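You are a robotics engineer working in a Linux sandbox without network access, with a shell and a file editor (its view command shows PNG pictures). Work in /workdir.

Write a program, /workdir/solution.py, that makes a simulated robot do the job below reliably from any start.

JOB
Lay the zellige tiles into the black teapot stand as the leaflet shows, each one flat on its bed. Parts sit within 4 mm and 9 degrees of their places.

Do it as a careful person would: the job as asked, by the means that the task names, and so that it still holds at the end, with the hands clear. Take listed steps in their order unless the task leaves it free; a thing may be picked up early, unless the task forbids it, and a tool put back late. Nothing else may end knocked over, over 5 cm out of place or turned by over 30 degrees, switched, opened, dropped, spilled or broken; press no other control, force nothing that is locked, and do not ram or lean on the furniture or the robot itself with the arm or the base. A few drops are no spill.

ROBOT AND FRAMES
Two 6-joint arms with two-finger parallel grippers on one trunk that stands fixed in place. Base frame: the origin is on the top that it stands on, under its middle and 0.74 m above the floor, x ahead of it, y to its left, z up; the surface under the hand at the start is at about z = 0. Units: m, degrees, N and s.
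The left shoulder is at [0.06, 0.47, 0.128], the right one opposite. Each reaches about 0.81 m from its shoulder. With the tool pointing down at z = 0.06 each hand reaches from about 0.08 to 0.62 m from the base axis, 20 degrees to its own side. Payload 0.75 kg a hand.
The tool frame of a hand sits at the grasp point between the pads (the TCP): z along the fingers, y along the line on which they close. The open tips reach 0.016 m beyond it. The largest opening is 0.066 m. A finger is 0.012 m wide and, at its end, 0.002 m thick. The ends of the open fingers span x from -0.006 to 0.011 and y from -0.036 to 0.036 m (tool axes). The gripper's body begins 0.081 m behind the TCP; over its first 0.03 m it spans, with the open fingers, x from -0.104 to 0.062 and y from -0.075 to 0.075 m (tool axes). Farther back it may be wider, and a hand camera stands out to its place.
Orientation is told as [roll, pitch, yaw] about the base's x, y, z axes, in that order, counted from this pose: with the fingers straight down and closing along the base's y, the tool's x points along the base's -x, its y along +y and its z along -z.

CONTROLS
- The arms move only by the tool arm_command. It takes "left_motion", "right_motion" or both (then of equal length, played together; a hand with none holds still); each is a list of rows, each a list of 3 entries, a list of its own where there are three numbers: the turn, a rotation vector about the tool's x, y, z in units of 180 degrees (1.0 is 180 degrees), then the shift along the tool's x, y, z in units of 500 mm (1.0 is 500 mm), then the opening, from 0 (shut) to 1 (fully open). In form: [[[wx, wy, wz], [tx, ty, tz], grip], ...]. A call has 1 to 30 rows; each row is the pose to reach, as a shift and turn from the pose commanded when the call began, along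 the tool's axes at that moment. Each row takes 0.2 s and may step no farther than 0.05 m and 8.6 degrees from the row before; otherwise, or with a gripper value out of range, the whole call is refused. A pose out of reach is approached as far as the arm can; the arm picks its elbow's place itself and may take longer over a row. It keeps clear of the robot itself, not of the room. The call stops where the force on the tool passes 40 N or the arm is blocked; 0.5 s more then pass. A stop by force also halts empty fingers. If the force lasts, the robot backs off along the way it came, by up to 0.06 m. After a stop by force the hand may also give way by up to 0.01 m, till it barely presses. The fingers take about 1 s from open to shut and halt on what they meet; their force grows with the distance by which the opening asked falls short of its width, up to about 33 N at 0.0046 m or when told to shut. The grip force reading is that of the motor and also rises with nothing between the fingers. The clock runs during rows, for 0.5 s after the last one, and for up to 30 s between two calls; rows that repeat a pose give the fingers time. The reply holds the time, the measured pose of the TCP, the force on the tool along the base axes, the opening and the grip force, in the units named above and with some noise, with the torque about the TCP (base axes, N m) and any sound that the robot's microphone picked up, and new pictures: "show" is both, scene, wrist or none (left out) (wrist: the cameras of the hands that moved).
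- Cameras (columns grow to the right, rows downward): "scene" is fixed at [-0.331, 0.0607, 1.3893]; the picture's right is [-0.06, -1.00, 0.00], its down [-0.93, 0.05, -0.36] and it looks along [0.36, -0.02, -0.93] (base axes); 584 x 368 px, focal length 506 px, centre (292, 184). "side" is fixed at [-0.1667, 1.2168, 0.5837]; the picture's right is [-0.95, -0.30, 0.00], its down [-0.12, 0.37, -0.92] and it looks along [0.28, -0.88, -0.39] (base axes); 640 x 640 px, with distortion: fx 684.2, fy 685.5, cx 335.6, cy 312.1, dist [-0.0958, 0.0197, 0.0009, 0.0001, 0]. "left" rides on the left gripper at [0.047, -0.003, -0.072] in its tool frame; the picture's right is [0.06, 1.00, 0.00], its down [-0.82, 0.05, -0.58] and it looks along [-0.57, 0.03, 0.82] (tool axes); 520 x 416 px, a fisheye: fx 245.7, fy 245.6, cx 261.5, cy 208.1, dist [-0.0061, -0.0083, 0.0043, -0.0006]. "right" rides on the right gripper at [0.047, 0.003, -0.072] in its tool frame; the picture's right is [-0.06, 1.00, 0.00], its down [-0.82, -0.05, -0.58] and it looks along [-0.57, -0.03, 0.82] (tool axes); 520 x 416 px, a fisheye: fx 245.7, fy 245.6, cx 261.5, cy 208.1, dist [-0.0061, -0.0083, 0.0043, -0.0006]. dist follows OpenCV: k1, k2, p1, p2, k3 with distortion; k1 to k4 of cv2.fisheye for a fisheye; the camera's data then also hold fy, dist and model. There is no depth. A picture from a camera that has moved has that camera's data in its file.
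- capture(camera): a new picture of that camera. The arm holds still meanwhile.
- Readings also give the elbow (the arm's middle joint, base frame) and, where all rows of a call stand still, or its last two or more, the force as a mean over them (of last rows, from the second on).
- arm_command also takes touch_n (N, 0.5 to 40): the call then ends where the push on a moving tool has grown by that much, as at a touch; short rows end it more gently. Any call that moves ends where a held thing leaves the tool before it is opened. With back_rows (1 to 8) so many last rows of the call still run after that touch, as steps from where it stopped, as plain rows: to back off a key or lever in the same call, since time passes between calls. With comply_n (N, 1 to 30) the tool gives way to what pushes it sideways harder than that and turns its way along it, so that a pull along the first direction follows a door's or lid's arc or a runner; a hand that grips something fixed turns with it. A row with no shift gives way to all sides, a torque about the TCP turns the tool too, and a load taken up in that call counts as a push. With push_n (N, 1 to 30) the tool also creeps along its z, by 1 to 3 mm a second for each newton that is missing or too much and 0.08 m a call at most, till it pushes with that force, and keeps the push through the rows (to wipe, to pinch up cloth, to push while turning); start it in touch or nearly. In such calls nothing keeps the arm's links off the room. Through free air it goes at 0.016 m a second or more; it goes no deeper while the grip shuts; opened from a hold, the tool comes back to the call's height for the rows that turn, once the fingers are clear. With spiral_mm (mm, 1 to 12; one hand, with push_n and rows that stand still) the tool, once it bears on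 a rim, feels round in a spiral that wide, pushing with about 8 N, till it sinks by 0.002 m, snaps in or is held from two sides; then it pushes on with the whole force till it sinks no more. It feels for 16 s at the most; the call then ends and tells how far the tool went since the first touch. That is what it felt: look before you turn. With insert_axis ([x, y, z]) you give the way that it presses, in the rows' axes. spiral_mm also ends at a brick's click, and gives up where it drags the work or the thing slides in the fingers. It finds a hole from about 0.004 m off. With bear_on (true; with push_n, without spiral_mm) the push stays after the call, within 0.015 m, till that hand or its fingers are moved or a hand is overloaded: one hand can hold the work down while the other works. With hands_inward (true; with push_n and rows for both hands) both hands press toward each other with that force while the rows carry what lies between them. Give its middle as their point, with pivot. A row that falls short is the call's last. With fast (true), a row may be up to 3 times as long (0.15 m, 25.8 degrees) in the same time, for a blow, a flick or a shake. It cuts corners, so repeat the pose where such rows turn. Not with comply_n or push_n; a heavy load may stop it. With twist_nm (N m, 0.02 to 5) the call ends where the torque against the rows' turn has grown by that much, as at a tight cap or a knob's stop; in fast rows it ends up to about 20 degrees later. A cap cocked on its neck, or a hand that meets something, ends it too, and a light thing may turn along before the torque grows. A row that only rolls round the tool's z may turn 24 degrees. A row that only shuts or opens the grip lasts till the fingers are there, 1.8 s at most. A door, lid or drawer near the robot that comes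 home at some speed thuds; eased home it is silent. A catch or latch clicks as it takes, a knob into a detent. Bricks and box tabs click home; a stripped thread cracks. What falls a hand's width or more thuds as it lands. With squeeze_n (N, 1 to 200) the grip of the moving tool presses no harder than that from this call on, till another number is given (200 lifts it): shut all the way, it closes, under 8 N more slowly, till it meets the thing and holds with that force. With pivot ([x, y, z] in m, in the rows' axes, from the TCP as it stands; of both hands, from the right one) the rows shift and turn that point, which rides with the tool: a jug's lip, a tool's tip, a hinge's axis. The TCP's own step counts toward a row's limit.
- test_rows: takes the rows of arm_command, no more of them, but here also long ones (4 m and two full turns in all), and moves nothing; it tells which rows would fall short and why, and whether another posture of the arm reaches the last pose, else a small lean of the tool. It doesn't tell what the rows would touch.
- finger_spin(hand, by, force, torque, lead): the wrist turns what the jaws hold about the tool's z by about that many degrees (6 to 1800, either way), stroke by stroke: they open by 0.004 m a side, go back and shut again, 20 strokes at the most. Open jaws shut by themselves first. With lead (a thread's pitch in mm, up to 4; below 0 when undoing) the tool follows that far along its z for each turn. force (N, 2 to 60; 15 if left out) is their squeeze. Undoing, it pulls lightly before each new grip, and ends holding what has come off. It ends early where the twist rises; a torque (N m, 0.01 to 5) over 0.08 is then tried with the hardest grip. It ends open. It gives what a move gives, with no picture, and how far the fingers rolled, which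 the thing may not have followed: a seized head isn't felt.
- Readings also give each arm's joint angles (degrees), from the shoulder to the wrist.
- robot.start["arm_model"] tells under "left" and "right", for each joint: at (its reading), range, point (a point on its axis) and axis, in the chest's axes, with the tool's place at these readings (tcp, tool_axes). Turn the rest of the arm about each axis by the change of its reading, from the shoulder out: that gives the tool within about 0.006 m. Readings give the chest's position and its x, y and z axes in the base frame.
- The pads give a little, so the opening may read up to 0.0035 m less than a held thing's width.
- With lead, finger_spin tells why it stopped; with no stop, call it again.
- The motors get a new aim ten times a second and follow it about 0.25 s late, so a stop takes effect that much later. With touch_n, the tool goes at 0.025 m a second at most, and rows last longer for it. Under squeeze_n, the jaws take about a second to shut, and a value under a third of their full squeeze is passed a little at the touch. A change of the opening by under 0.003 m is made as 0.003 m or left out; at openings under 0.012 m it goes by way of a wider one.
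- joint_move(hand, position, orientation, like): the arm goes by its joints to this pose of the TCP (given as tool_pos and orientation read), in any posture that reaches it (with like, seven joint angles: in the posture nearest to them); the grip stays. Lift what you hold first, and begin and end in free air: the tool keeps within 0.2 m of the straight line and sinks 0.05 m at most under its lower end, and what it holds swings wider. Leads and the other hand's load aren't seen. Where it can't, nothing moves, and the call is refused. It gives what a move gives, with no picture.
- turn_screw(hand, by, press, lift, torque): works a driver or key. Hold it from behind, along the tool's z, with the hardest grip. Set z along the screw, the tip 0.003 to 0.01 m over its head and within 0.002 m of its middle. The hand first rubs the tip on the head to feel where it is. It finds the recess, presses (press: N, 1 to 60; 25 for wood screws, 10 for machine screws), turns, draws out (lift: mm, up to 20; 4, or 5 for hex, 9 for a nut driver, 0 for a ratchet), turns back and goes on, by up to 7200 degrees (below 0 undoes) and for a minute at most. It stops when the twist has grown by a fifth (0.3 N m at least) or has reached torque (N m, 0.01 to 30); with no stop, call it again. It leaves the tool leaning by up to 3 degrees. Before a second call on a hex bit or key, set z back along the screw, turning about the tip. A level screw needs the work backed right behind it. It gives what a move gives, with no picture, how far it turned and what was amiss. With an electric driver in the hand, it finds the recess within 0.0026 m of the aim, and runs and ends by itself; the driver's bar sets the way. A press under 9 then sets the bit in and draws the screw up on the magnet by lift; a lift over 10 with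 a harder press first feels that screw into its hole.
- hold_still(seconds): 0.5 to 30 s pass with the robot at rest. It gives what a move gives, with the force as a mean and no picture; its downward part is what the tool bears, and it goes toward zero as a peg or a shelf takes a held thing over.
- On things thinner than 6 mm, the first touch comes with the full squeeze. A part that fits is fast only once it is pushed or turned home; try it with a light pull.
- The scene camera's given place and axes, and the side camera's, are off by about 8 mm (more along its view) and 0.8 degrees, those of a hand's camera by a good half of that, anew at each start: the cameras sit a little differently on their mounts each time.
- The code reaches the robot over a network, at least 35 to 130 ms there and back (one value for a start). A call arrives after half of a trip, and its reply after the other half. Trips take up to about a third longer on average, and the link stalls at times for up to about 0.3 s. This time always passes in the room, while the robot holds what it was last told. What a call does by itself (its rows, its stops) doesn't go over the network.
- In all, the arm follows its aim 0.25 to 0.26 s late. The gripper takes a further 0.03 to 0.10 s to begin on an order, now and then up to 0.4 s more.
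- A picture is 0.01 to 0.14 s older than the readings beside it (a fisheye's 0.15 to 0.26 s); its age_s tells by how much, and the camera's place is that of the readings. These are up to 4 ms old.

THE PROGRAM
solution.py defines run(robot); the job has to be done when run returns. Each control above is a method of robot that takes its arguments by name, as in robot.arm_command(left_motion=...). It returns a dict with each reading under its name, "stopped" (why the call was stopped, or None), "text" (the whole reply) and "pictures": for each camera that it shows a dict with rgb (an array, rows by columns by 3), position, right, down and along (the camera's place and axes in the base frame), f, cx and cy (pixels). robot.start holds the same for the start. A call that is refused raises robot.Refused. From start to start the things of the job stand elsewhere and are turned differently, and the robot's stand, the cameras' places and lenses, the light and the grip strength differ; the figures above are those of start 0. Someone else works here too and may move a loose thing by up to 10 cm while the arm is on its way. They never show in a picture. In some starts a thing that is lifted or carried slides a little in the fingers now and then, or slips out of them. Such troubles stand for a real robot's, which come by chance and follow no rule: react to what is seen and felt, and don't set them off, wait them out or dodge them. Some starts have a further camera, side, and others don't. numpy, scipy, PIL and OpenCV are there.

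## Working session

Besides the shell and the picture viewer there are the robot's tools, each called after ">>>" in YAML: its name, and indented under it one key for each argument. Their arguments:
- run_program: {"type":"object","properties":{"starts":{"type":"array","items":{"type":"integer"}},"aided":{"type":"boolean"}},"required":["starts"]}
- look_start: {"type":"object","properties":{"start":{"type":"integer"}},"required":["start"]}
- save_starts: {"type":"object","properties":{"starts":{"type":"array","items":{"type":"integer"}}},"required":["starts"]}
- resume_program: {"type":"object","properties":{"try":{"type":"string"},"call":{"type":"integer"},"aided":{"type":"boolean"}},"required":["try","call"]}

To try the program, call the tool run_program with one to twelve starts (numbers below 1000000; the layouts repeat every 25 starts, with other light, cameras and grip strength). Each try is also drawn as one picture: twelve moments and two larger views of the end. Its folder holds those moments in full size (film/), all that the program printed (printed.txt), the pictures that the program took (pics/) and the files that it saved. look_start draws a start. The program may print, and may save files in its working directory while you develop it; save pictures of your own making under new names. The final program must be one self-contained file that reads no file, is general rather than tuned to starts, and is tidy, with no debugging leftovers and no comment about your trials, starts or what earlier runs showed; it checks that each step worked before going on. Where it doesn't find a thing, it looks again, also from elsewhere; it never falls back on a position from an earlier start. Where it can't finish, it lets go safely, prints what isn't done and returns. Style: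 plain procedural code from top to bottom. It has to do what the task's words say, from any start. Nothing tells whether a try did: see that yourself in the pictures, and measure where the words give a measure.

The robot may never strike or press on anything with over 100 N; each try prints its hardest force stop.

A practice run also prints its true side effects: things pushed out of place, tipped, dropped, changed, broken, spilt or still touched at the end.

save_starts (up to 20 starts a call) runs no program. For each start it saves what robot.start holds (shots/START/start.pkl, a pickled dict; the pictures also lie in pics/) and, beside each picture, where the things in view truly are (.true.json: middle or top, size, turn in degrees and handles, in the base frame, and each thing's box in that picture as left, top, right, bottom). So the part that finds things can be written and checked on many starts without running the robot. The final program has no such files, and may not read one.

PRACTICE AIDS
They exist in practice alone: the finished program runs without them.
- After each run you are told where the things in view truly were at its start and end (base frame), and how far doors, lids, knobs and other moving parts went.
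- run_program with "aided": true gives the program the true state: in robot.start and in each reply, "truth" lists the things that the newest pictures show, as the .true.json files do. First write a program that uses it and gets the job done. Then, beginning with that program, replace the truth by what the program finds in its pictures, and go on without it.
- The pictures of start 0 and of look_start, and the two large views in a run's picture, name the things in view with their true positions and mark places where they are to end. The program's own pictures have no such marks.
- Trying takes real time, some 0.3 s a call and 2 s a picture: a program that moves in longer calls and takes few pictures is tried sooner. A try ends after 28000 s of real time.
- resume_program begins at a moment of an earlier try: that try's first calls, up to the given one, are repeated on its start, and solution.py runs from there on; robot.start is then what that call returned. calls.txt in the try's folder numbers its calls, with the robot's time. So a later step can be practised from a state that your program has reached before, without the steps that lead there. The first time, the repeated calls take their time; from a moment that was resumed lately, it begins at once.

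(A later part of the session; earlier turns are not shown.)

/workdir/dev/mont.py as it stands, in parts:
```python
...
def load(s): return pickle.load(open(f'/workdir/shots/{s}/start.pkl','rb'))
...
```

```bash
cd /workdir; ls -R runs/003_start0 | head -80; cut -c1-400 runs/003_start0/printed.txt; cat runs/003_start0/calls.txt | cut -c1-200
```

```text
runs/003_start0:
calls.txt
film
film.png
log.pkl
pics
printed.txt
solution.py

runs/003_start0/film:
00_0s.png
01_0s.png
02_5s.png
03_5s.png
04_5s.png
05_10s.png
06_10s.png
07_13s.png
08_13s.png
09_13s.png
10_13s.png
11_13s.png

runs/003_start0/pics:
000_left.json
000_left.png
000_right.json
000_right.png
000_scene.json
000_scene.png
000_side.json
000_side.png
003_right.json
003_right.png
005_right.json
005_right.png
007_right.json
007_right.png
010_right.json
010_right.png
012_right.json
012_right.png
014_right.json
014_right.png
016_right.json
016_right.png
018_right.json
018_right.png
020_right.json
020_right.png
022_right.json
022_right.png
025_right.json
025_right.png
027_right.json
027_right.png
028_scene.json
028_scene.png
029_side.json
029_side.png
['stopped', 'text', 'time', 'left_tool_pos', 'left_orientation', 'left_force', 'left_wrist_torque', 'left_grip_width', 'left_grasp_force', 'left_joint angles', 'left_elbow', 'right_tool_pos', 'right_orientation', 'right_force', 'right_wrist_torque', 'right_grip_width', 'right_grasp_force', 'right_joint angles', 'right_elbow', 'chest position', 'chest axes', 'truth', 'pictures', 'arm_model']
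jm left [0.25, 0.35, 0.25] [0, 0, 0]
1.5 None [0.2506, 0.3481, 0.2467] [0.4, 0.7, -0.1] [2.0, -3.3, 2.8] [32.5, -24.5, 0.0, 110.5, 0.1, 94.8, 32.4] 0.066
time: 1.5
left_tool_pos: [0.2506, 0.3481, 0.2467]
left_orientation: [0.4, 0.7, -0.1]
left_force: [2.0, -3.3, 2.8]
left_wrist_torque: [0.05, 0.09, 0.11]
left_grip_width: 0.066
left_grasp_force: 0.0
left_joint angles: [32.5, -24.5, 0.0, 110.5, 0.1, 94.8, 32.4]
left_elbow: [0.0009, 0.508, 0.4261]
right_tool_pos: [0.3384, -0.0976, 0.2129]
right_orientation: [-1.1, 0.5, 0.4]
right_force: [1.2, 0.5, 0.5]
right_wrist_torque: [0.04, 0.03, 0.03]
right_grip_width: 0.066
right_grasp_force: 0.1
right_joint angles: [53.3, 22.7, 0.0, 61.4, -0.2, 97.2, 52.9]
right_elbow: [0.1619, -0.333, 0.382]
chest position: [-0.0, 0.0001, 0.1281]
chest axes: [[1.0, 0.0, 0.0], [0.0, 1.0, 0.0], [0.0, 0.0, 1.0]]
refused [0.4, 0.0, 0.25] [0, -10, 0] it found no way there; nothing moved
taken
['stopped', 'text', 'taken', 'truth', 'pictures']
jm right [0.47, -0.06, 0.2] [0, -15, 0]
3.3 None [0.4677, -0.058, 0.1927] [-0.4, -14.2, 0.1] [-2.6, -3.1, -0.7] [49.0, 51.2, 0.0, 15.9, -11.2, 103.6, 45.5] 0.066
refused [0.47, 0.06, 0.2] [0, -15, 0] it found no way there; nothing moved
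jm right [0.45, -0.08, 0.12] [0, -10, 0]
5.2 None [0.4465, -0.0796, 0.0982] [-1.7, -8.5, 1.0] [8.6, 9.9, 0.4] [47.9, 38.8, 0.0, 56.7, -7.5, 80.1, 48.0] 0.066
refused [0.45, 0.03, 0.12] [0, -10, 0] it found no way there; nothing moved
jm right [0.33, 0.0, 0.12] [0, 0, 0]
6.5 None [0.3247, -0.0005, 0.1102] [-1.2, 0.5, 0.9] [-6.1, -9.8, -1.9] [60.6, 41.6, 0.0, 49.0, -0.1, 90.8, 59.7] 0.066
jm right [0.33, 0.0, 0.07] [0, 0, 0]
7.5 None [0.328, -0.0009, 0.0641] [-0.8, 0.3, 0.4] [-0.2, 1.0, 2.1] [60.3, 42.5, 0.0, 56.0, -0.1, 82.3, 59.9] 0.066
jm right [0.285, 0.0, 0.07] [0, 0, 0]
8.6 None [0.2838, -0.0028, 0.0505] [-2.1, 0.9, 0.4] [4.5, 10.0, -0.6] [64.5, 39.1, 0.0, 65.1, -0.1, 78.2, 64.0] 0.066
jm right [0.3, 0.0, 0.08] [0, 25, 0]
10.0 None [0.2987, -0.0032, 0.0698] [-1.6, 25.4, -0.9] [-7.4, -11.1, -1.4] [55.4, 51.7, 0.0, 41.6, 20.5, 102.0, 57.6] 0.066
refused [0.34, 0.157, 0.06] [0, 0, 12] it found no way there; nothing moved
jm right [0.438, -0.078, 0.06] [0, 0, 0]
11.4 None [0.4357, -0.0818, 0.0383] [-1.8, 2.1, -0.7] [8.1, 9.2, -0.8] [45.8, 45.5, 0.0, 55.6, 0.4, 81.7, 46.4] 0.066
jm right [0.433, -0.165, 0.06] [0, 0, 39]
12.9 None [0.4289, -0.1654, 0.0429] [-0.2, 2.1, 38.6] [6.8, 5.7, -1.2] [39.6, 31.4, 0.0, 80.3, -0.1, 70.5, 1.0] 0.066
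{'stopped': None, 'text': 'every row is in reach', 'every row is in reach': '', 'truth': [{'name': 'teapot stand', 'centre': [0.285, 0.0, 0.013], 'size': [0.208, 0.208, 0.026], 'yaw': -90.0, 'tilt': 0, 'foot_top_z': [0.0, 0.026]}, {'name': 'star tile', 'centre': [0.438, -0.078, 0.008], 'size': [0.06, 0.06, 0.016], 'yaw': -84.0, 'tilt': 0, 'foot_top_z': [0.0, 0.016]}, {'name': 'petal tile', 'centre
1 1.5 s joint_move
2 1.6 s capture
3 3.3 s joint_move
4 3.4 s capture
5 3.6 s capture
6 5.2 s joint_move
7 5.3 s capture
8 5.4 s capture
9 6.5 s joint_move
10 6.6 s capture
11 7.5 s joint_move
12 7.6 s capture
13 8.6 s joint_move
14 8.7 s capture
15 10.0 s joint_move
16 10.1 s capture
17 10.2 s capture
18 11.4 s joint_move
19 11.5 s capture
20 12.9 s joint_move
21 13.0 s capture
22 13.1 s capture
23 13.2 s capture
24 13.2 s test_rows
```

View /workdir/runs/003_start0/film.png

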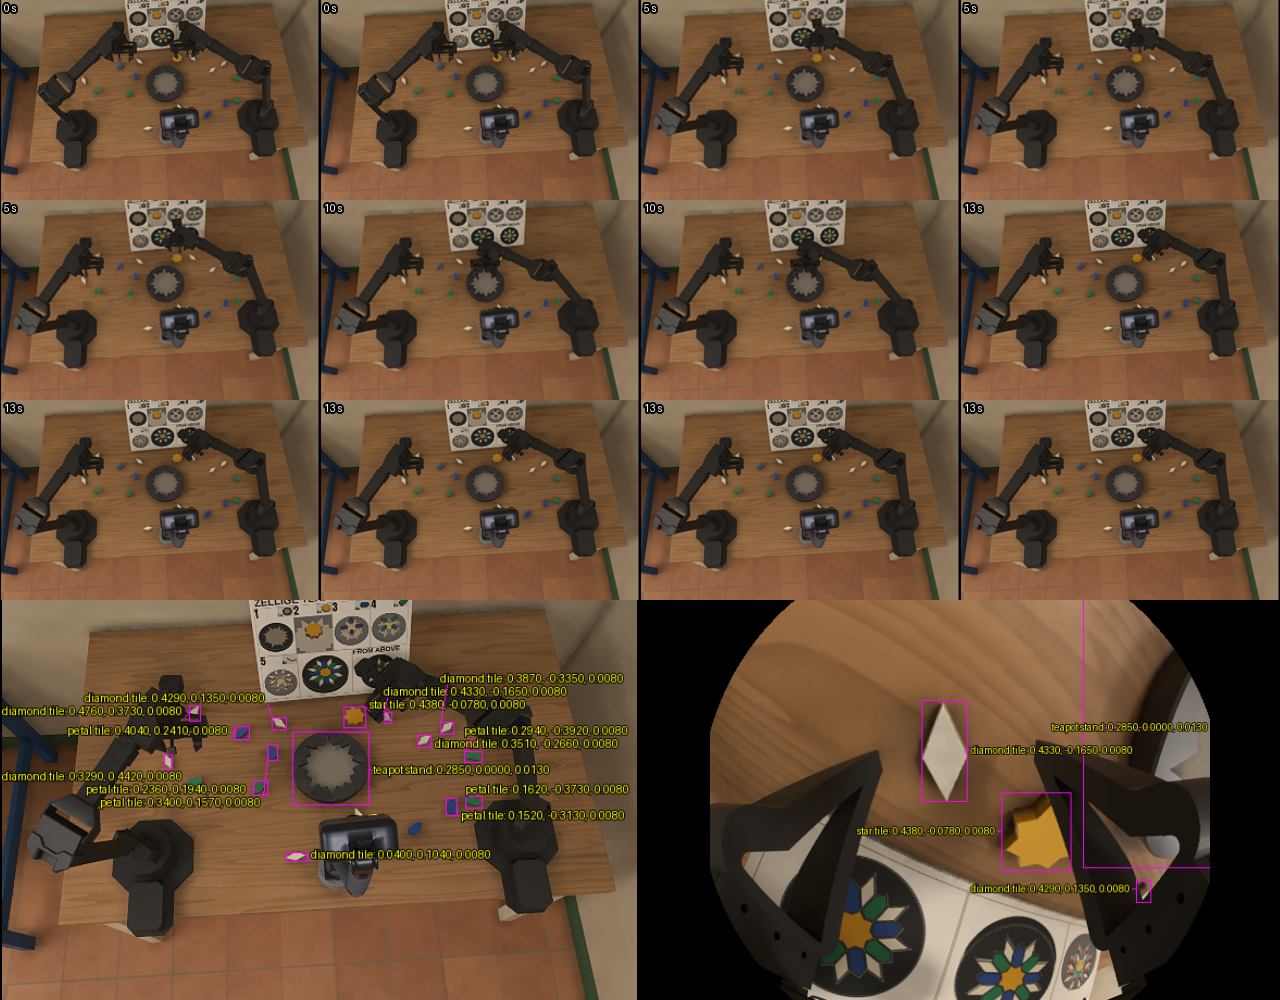

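```bash
cd /workdir; cat > dev/m.py <<'E'
import sys,cv2,numpy as np
# usage: m.py out cols scale files...
out,cols,sc=sys.argv[1],int(sys.argv[2]),float(sys.argv[3])
ims=[]
for f in sys.argv[4:]:
    im=cv2.imread(f); im=cv2.resize(im,None,fx=sc,fy=sc,interpolation=cv2.INTER_CUBIC if sc>1 else cv2.INTER_AREA)
    cv2.putText(im,f.split('/')[-1],(3,14),0,0.5,(0,255,255),1); ims.append(im)
H=max(i.shape[0] for i in ims);W=max(i.shape[1] for i in ims)
ims=[np.pad(i,((0,H-i.shape[0]),(0,W-i.shape[1]),(0,0))) for i in ims]
while len(ims)%cols: ims.append(np.zeros_like(ims[0]))
cv2.imwrite(out,np.vstack([np.hstack(ims[i:i+cols]) for i in range(0,len(ims),cols)]))
E
cd runs/003_start0/pics; python3 /workdir/dev/m.py /workdir/dev/v.png 3 1.0 005_right.png 010_right.png 014_right.png 016_right.png 018_right.png 020_right.png 025_right.png 027_right.png 003_right.png
python3 -c "
import cv2
im=cv2.imread('005_right.png'); im=cv2.rotate(im,cv2.ROTATE_180); cv2.imwrite('/workdir/dev/v2.png',cv2.resize(im,None,fx=3,fy=3,interpolation=cv2.INTER_CUBIC))"
```

```text
(no output)
```

View /workdir/dev/v.png

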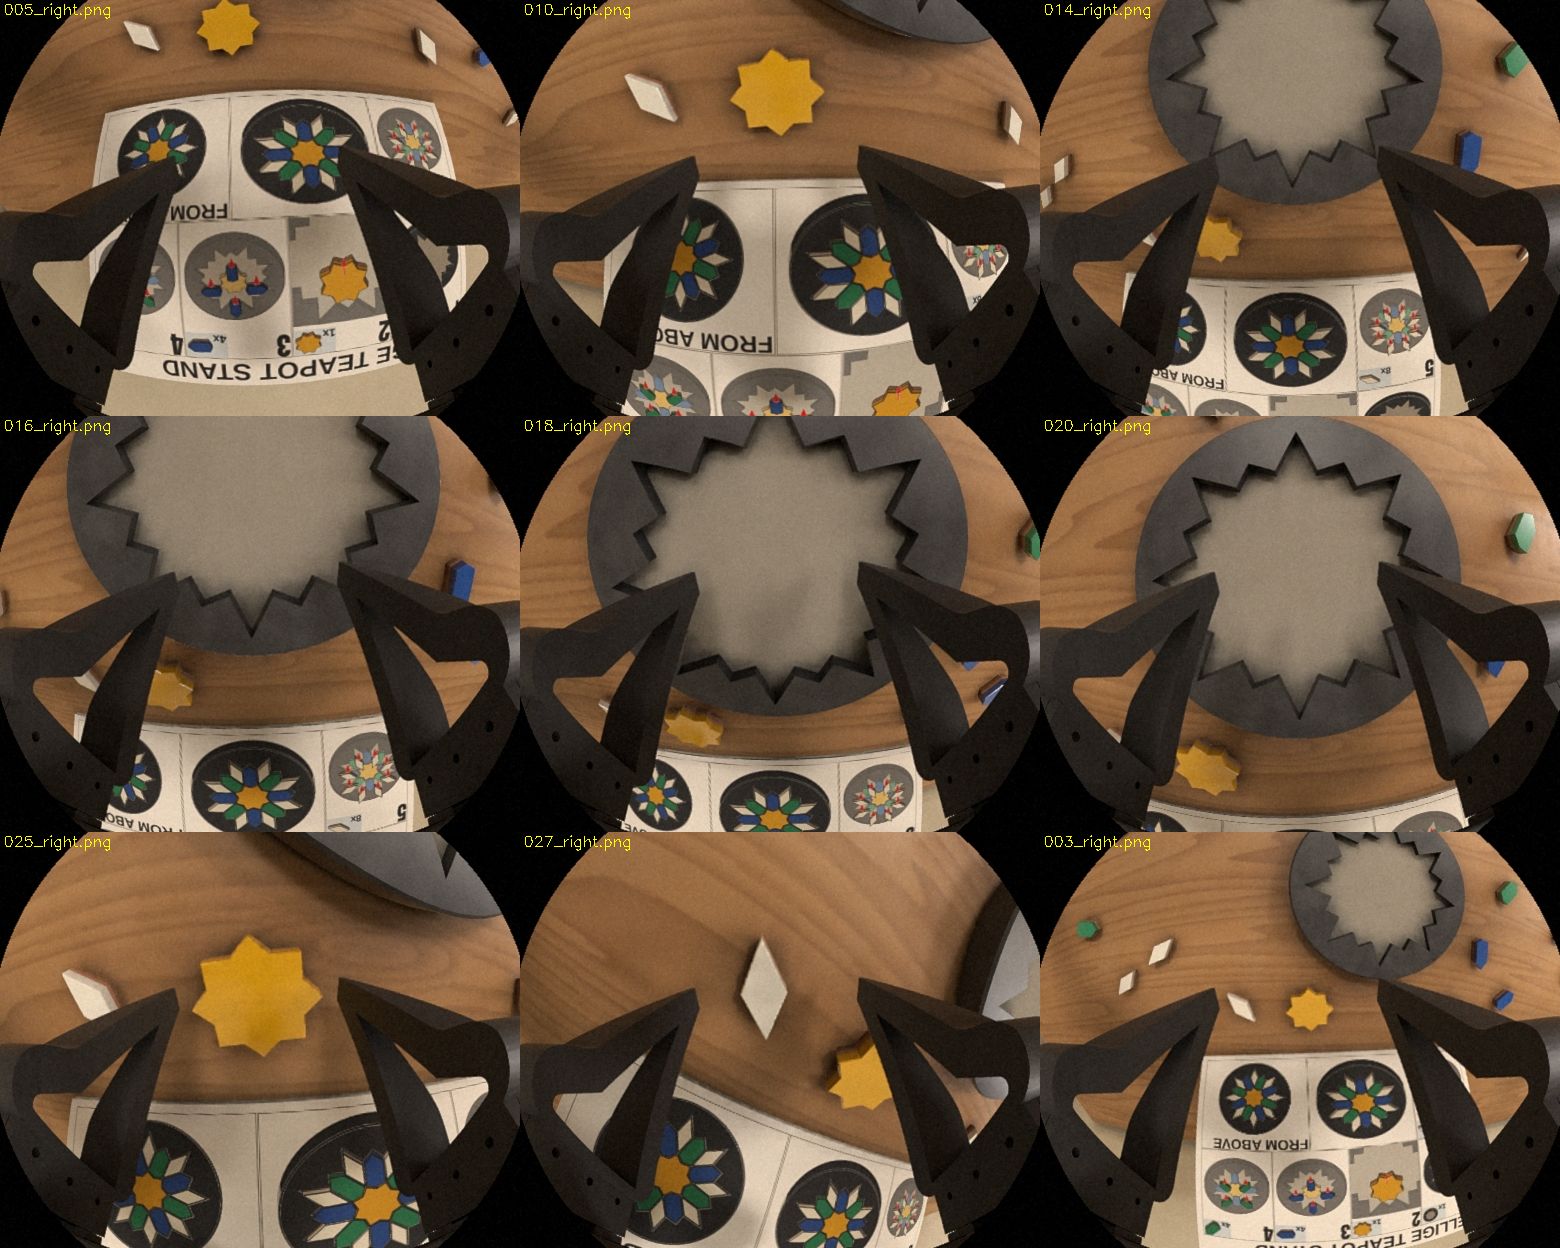

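View /workdir/dev/v2.png

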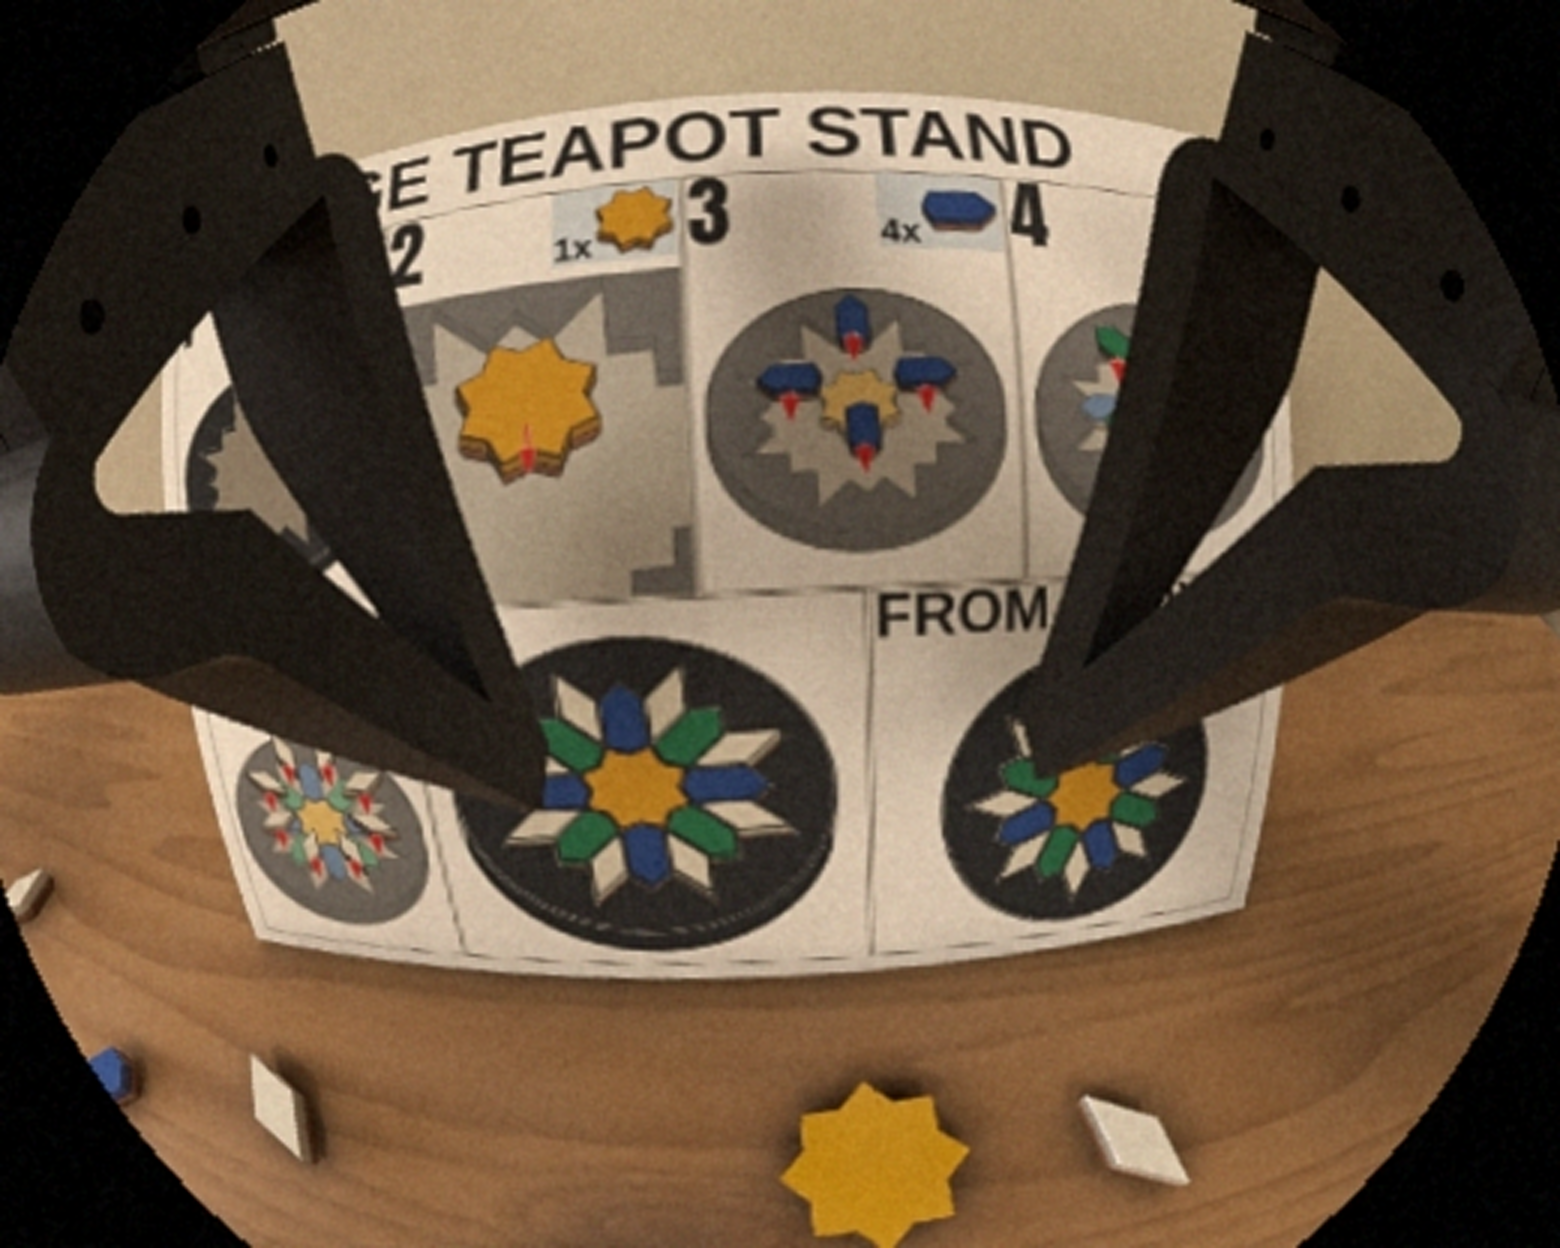

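```bash
cd /workdir/runs/003_start0/pics; python3 -c "
import cv2,numpy as np
def crop(f,x0,y0,w,h,s):
    im=cv2.imread(f)[y0:y0+h,x0:x0+w]; im=np.clip(255*(im/255.)**0.7,0,255).astype(np.uint8); return cv2.resize(im,None,fx=s,fy=s,interpolation=cv2.INTER_CUBIC)
a=crop('020_right.png',440,80,80,80,6); b=crop('016_right.png',420,130,80,80,6); c=crop('027_right.png',280,180,120,120,4)
d=crop('010_right.png',90,60,80,80,6); e=crop('010_right.png',440,85,80,80,6); f=crop('003_right.png',175,225,80,80,6)
cv2.imwrite('/workdir/dev/v.png',np.vstack([np.hstack([a,b,c]),np.hstack([d,e,f])]))
cv2.imwrite('/workdir/dev/v2.png',crop('018_right.png',0,0,520,416,3))
"
```

```text
(no output)
```

View /workdir/dev/v.png

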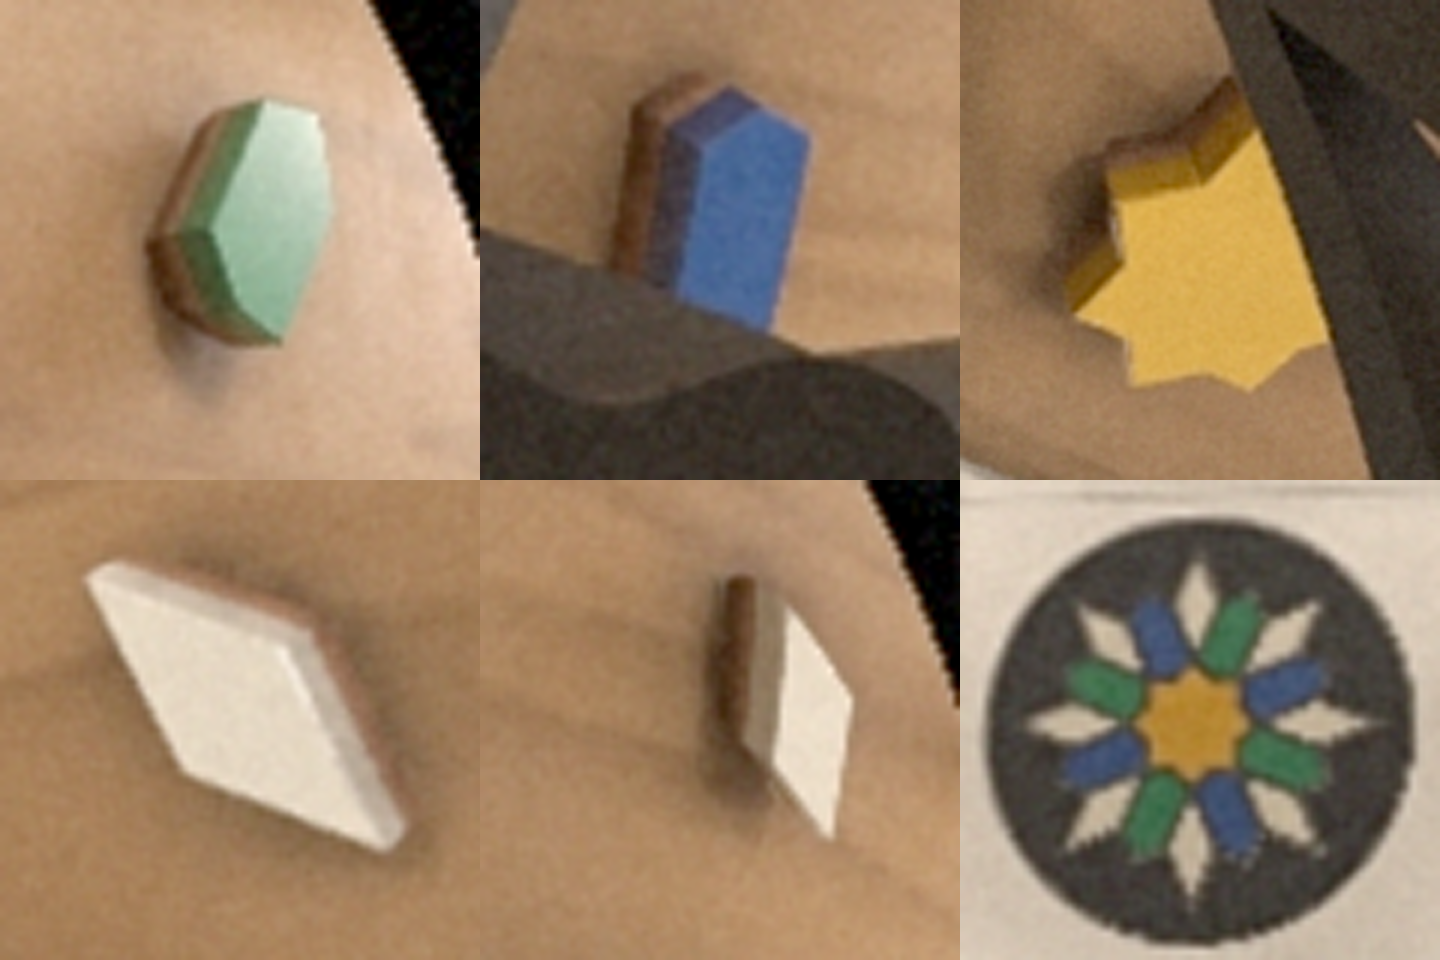

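View /workdir/dev/v2.png

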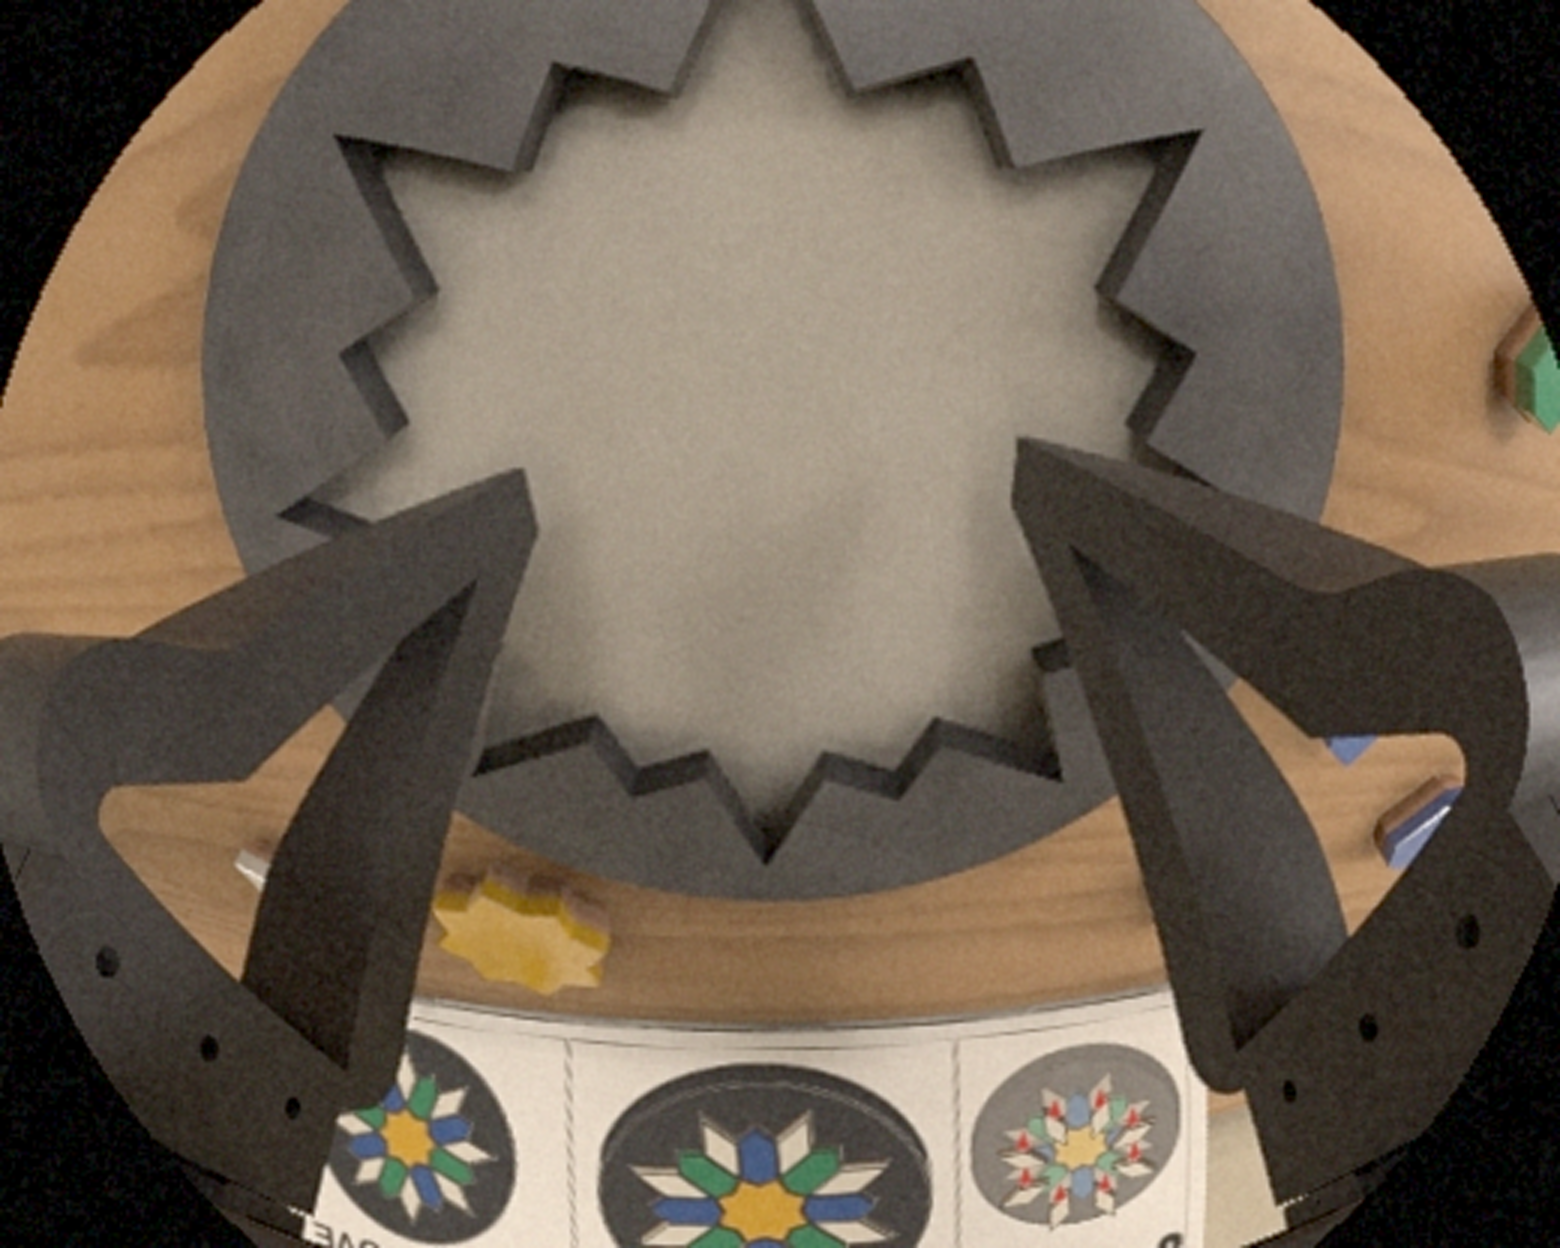

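```bash
cd /workdir; cat > dev/lib.py <<'E'
import numpy as np, cv2, json, pickle
from scipy.spatial.transform import Rotation as Rot
from scipy.ndimage import map_coordinates
from scipy.optimize import least_squares
def loadpic(path):
    d=json.load(open(path.replace('.png','.json'))); d['rgb']=cv2.imread(path)[:,:,::-1].copy()
    return d
def campose(p):
    R=np.array([p['right'],p['down'],p['along']],float).T
    U,_,V=np.linalg.svd(R); T=np.eye(4); T[:3,:3]=U@V; T[:3,3]=p['position']; return T
def proj(p,T,X):
    c=(X-T[:3,3])@T[:3,:3]
    r=np.hypot(c[...,0],c[...,1])+1e-12
    if p.get('model')=='fisheye':
        th=np.arctan2(r,c[...,2]); k=p['dist']; t2=th*th
        s=th*(1+t2*(k[0]+t2*(k[1]+t2*(k[2]+t2*k[3]))))/r
    else: s=1/c[...,2]
    return np.stack([p['cx']+p['f']*s*c[...,0],p['cy']+p.get('fy',p['f'])*s*c[...,1]],-1)
def pert(T,d):
    D=T.copy(); D[:3,:3]=Rot.from_rotvec(d[3:6]).as_matrix()@T[:3,:3]; D[:3,3]=T[:3,3]+d[:3]; return D
def pol(r,a): return np.array([r*np.cos(a),r*np.sin(a)])
def recess(r1,r2,r3,a3):
    P=[]
    for k in range(8):
        b=k*np.pi/4
        P+=[pol(r1,b),pol(r3,b+a3),pol(r2,b+np.pi/8),pol(r3,b+np.pi/4-a3)]
    return np.array(P)
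E
cat > dev/fit1.py <<'E'
from lib import *
# hand-picked corners in 018 (3x picture) to seed
p=loadpic('/workdir/runs/003_start0/pics/018_right.png'); T0=campose(p)
# base x is down in the picture, y right. 
pts={('d',0):(766,863),('d',1):(1062,780),('d',3):(1201,129),('d',5):(335,135),('d',6):(278,516),('d',7):(472,776),
('s',0):(897,799),('s',2):(1196,354),('s',3):(973,58),('s',4):(553,63),('s',5):(339,355),('s',7):(636,796),
('i',1):(826,765),('i',3):(942,735),('i',11):(1099,289),('i',13):(1014,167),('i',15):(854,90),('i',17):(672,93),('i',19):(528,170),('i',21):(438,291)}
def idx(k):
    return {'d':4*k[1],'s':4*k[1]+2,'i':k[1]}[k[0]]
I=[idx(k) for k in pts]; uv=(np.array(list(pts.values()))+0.5)/3-0.5
circ=np.array([(202,370),(1343,370),(766,901),(322,0),(1212,0)]);circ=(circ+.5)/3-.5
def res(x):
    P=recess(*x[6:10]); X=np.c_[P+[0.285,0],np.full(32,0.026)]
    T=pert(T0,x[:6])
    a=np.linspace(0,2*np.pi,3000); C=np.c_[0.285+0.104*np.cos(a),0.104*np.sin(a),0*a+0.026]
    c=proj(p,T,C)
    return np.r_[(proj(p,T,X[I])-uv).ravel(),[np.linalg.norm(c-q,axis=1).min() for q in circ]]
s=least_squares(res,np.r_[np.zeros(6),0.09,0.075,0.066,0.18],x_scale=[.001]*3+[.01]*3+[.001]*3+[.01],diff_step=None)
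print(s.x,np.round(s.fun,1))
E
cd dev; python3 fit1.py
```

```text
[0.00381836 0.00071691 0.0063407  0.04649414 0.00672082 0.05821148
 0.08757986 0.0708492  0.05924298 0.19194169] [ 0.8 -0.3  0.7 -1.4 -0.4 -1.1  0.7 -1.9 -0.1 -1.2  0.6 -0.7  1.2 -1.6
 -0.8 -2.  -0.2 -0.8  1.7 -1.7  1.1 -1.9 -0.5 -0.9 -0.4  1.7 -0.3 -0.1
  2.6  2.  -0.9  1.8 -0.8  1.5  1.4  0.9 -3.   1.5 -3.9  1.9  3.1  2.2
  0.7  3.3  1.3]
```

```bash
cd /workdir/dev; cat >> fit1.py <<'E'
def res2(x):
    q=dict(p); q['f']=p['f']*(1+x[10]); q['fy']=p['fy']*(1+x[10]); q['cx']=p['cx']+x[11]; q['cy']=p['cy']+x[12]
    P=recess(*x[6:10]); X=np.c_[P+[0.285,0],np.full(32,0.026)]
    T=pert(T0,x[:6])
    a=np.linspace(0,2*np.pi,30000); C=np.c_[0.285+0.104*np.cos(a),0.104*np.sin(a),0*a+0.026]
    c=proj(q,T,C)
    return np.r_[(proj(q,T,X[I])-uv).ravel(),[np.linalg.norm(c-q,axis=1).min() for q in circ]]
s=least_squares(res2,np.r_[s.x,0,0,0],x_scale=[.001]*3+[.01]*3+[.001]*3+[.01,.01,1,1])
print(s.x,np.round(s.fun,1))
x=s.x
q=dict(p); q['f']=p['f']*(1+x[10]); q['fy']=p['fy']*(1+x[10]); q['cx']=p['cx']+x[11]; q['cy']=p['cy']+x[12]
im=cv2.resize(p['rgb'][:,:,::-1],None,fx=3,fy=3,interpolation=cv2.INTER_CUBIC); im=(255*(im/255.)**.7).astype(np.uint8)
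P=recess(*x[6:10]); P=np.vstack([np.linspace(P[i],P[(i+1)%32],8) for i in range(32)])
a=np.linspace(0,2*np.pi,200); P=np.vstack([P,pol(0.104,a).T])
for u in proj(q,pert(T0,x[:6]),np.c_[P+[0.285,0],np.full(len(P),0.026)]):
    cv2.circle(im,tuple(int(v) for v in (u+.5)*3-.5),1,(0,0,255),-1)
cv2.imwrite('v.png',im)
E
python3 fit1.py
```

```text
[0.00381836 0.00071691 0.0063407  0.04649414 0.00672082 0.05821148
 0.08757986 0.0708492  0.05924298 0.19194169] [ 0.8 -0.3  0.7 -1.4 -0.4 -1.1  0.7 -1.9 -0.1 -1.2  0.6 -0.7  1.2 -1.6
 -0.8 -2.  -0.2 -0.8  1.7 -1.7  1.1 -1.9 -0.5 -0.9 -0.4  1.7 -0.3 -0.1
  2.6  2.  -0.9  1.8 -0.8  1.5  1.4  0.9 -3.   1.5 -3.9  1.9  3.1  2.2
  0.7  3.3  1.3]
[ 1.33540041e-02 -6.94234830e-04 -7.96194445e-03  2.39607097e-04
  4.57505425e-03  3.37578300e-02  8.60748073e-02  6.82657448e-02
  5.63054774e-02  1.91613318e-01 -1.01634596e-01 -1.33546023e+01
  2.22201063e+00] [ 0.4  0.  -0.3  0.1 -0.3 -1.1 -0.6 -1.1  0.7 -0.5  1.3 -0.7  0.7 -1.5
 -0.7 -1.3 -0.2 -1.8  1.  -2.2  2.  -1.6  0.2 -1.5 -0.4  1.  -0.8 -0.4
  2.6  2.1 -0.6  1.4 -0.6  0.8  1.7  0.3 -2.4  1.3 -2.6  1.9  3.2  1.7
  1.5  2.7  2.2]
```

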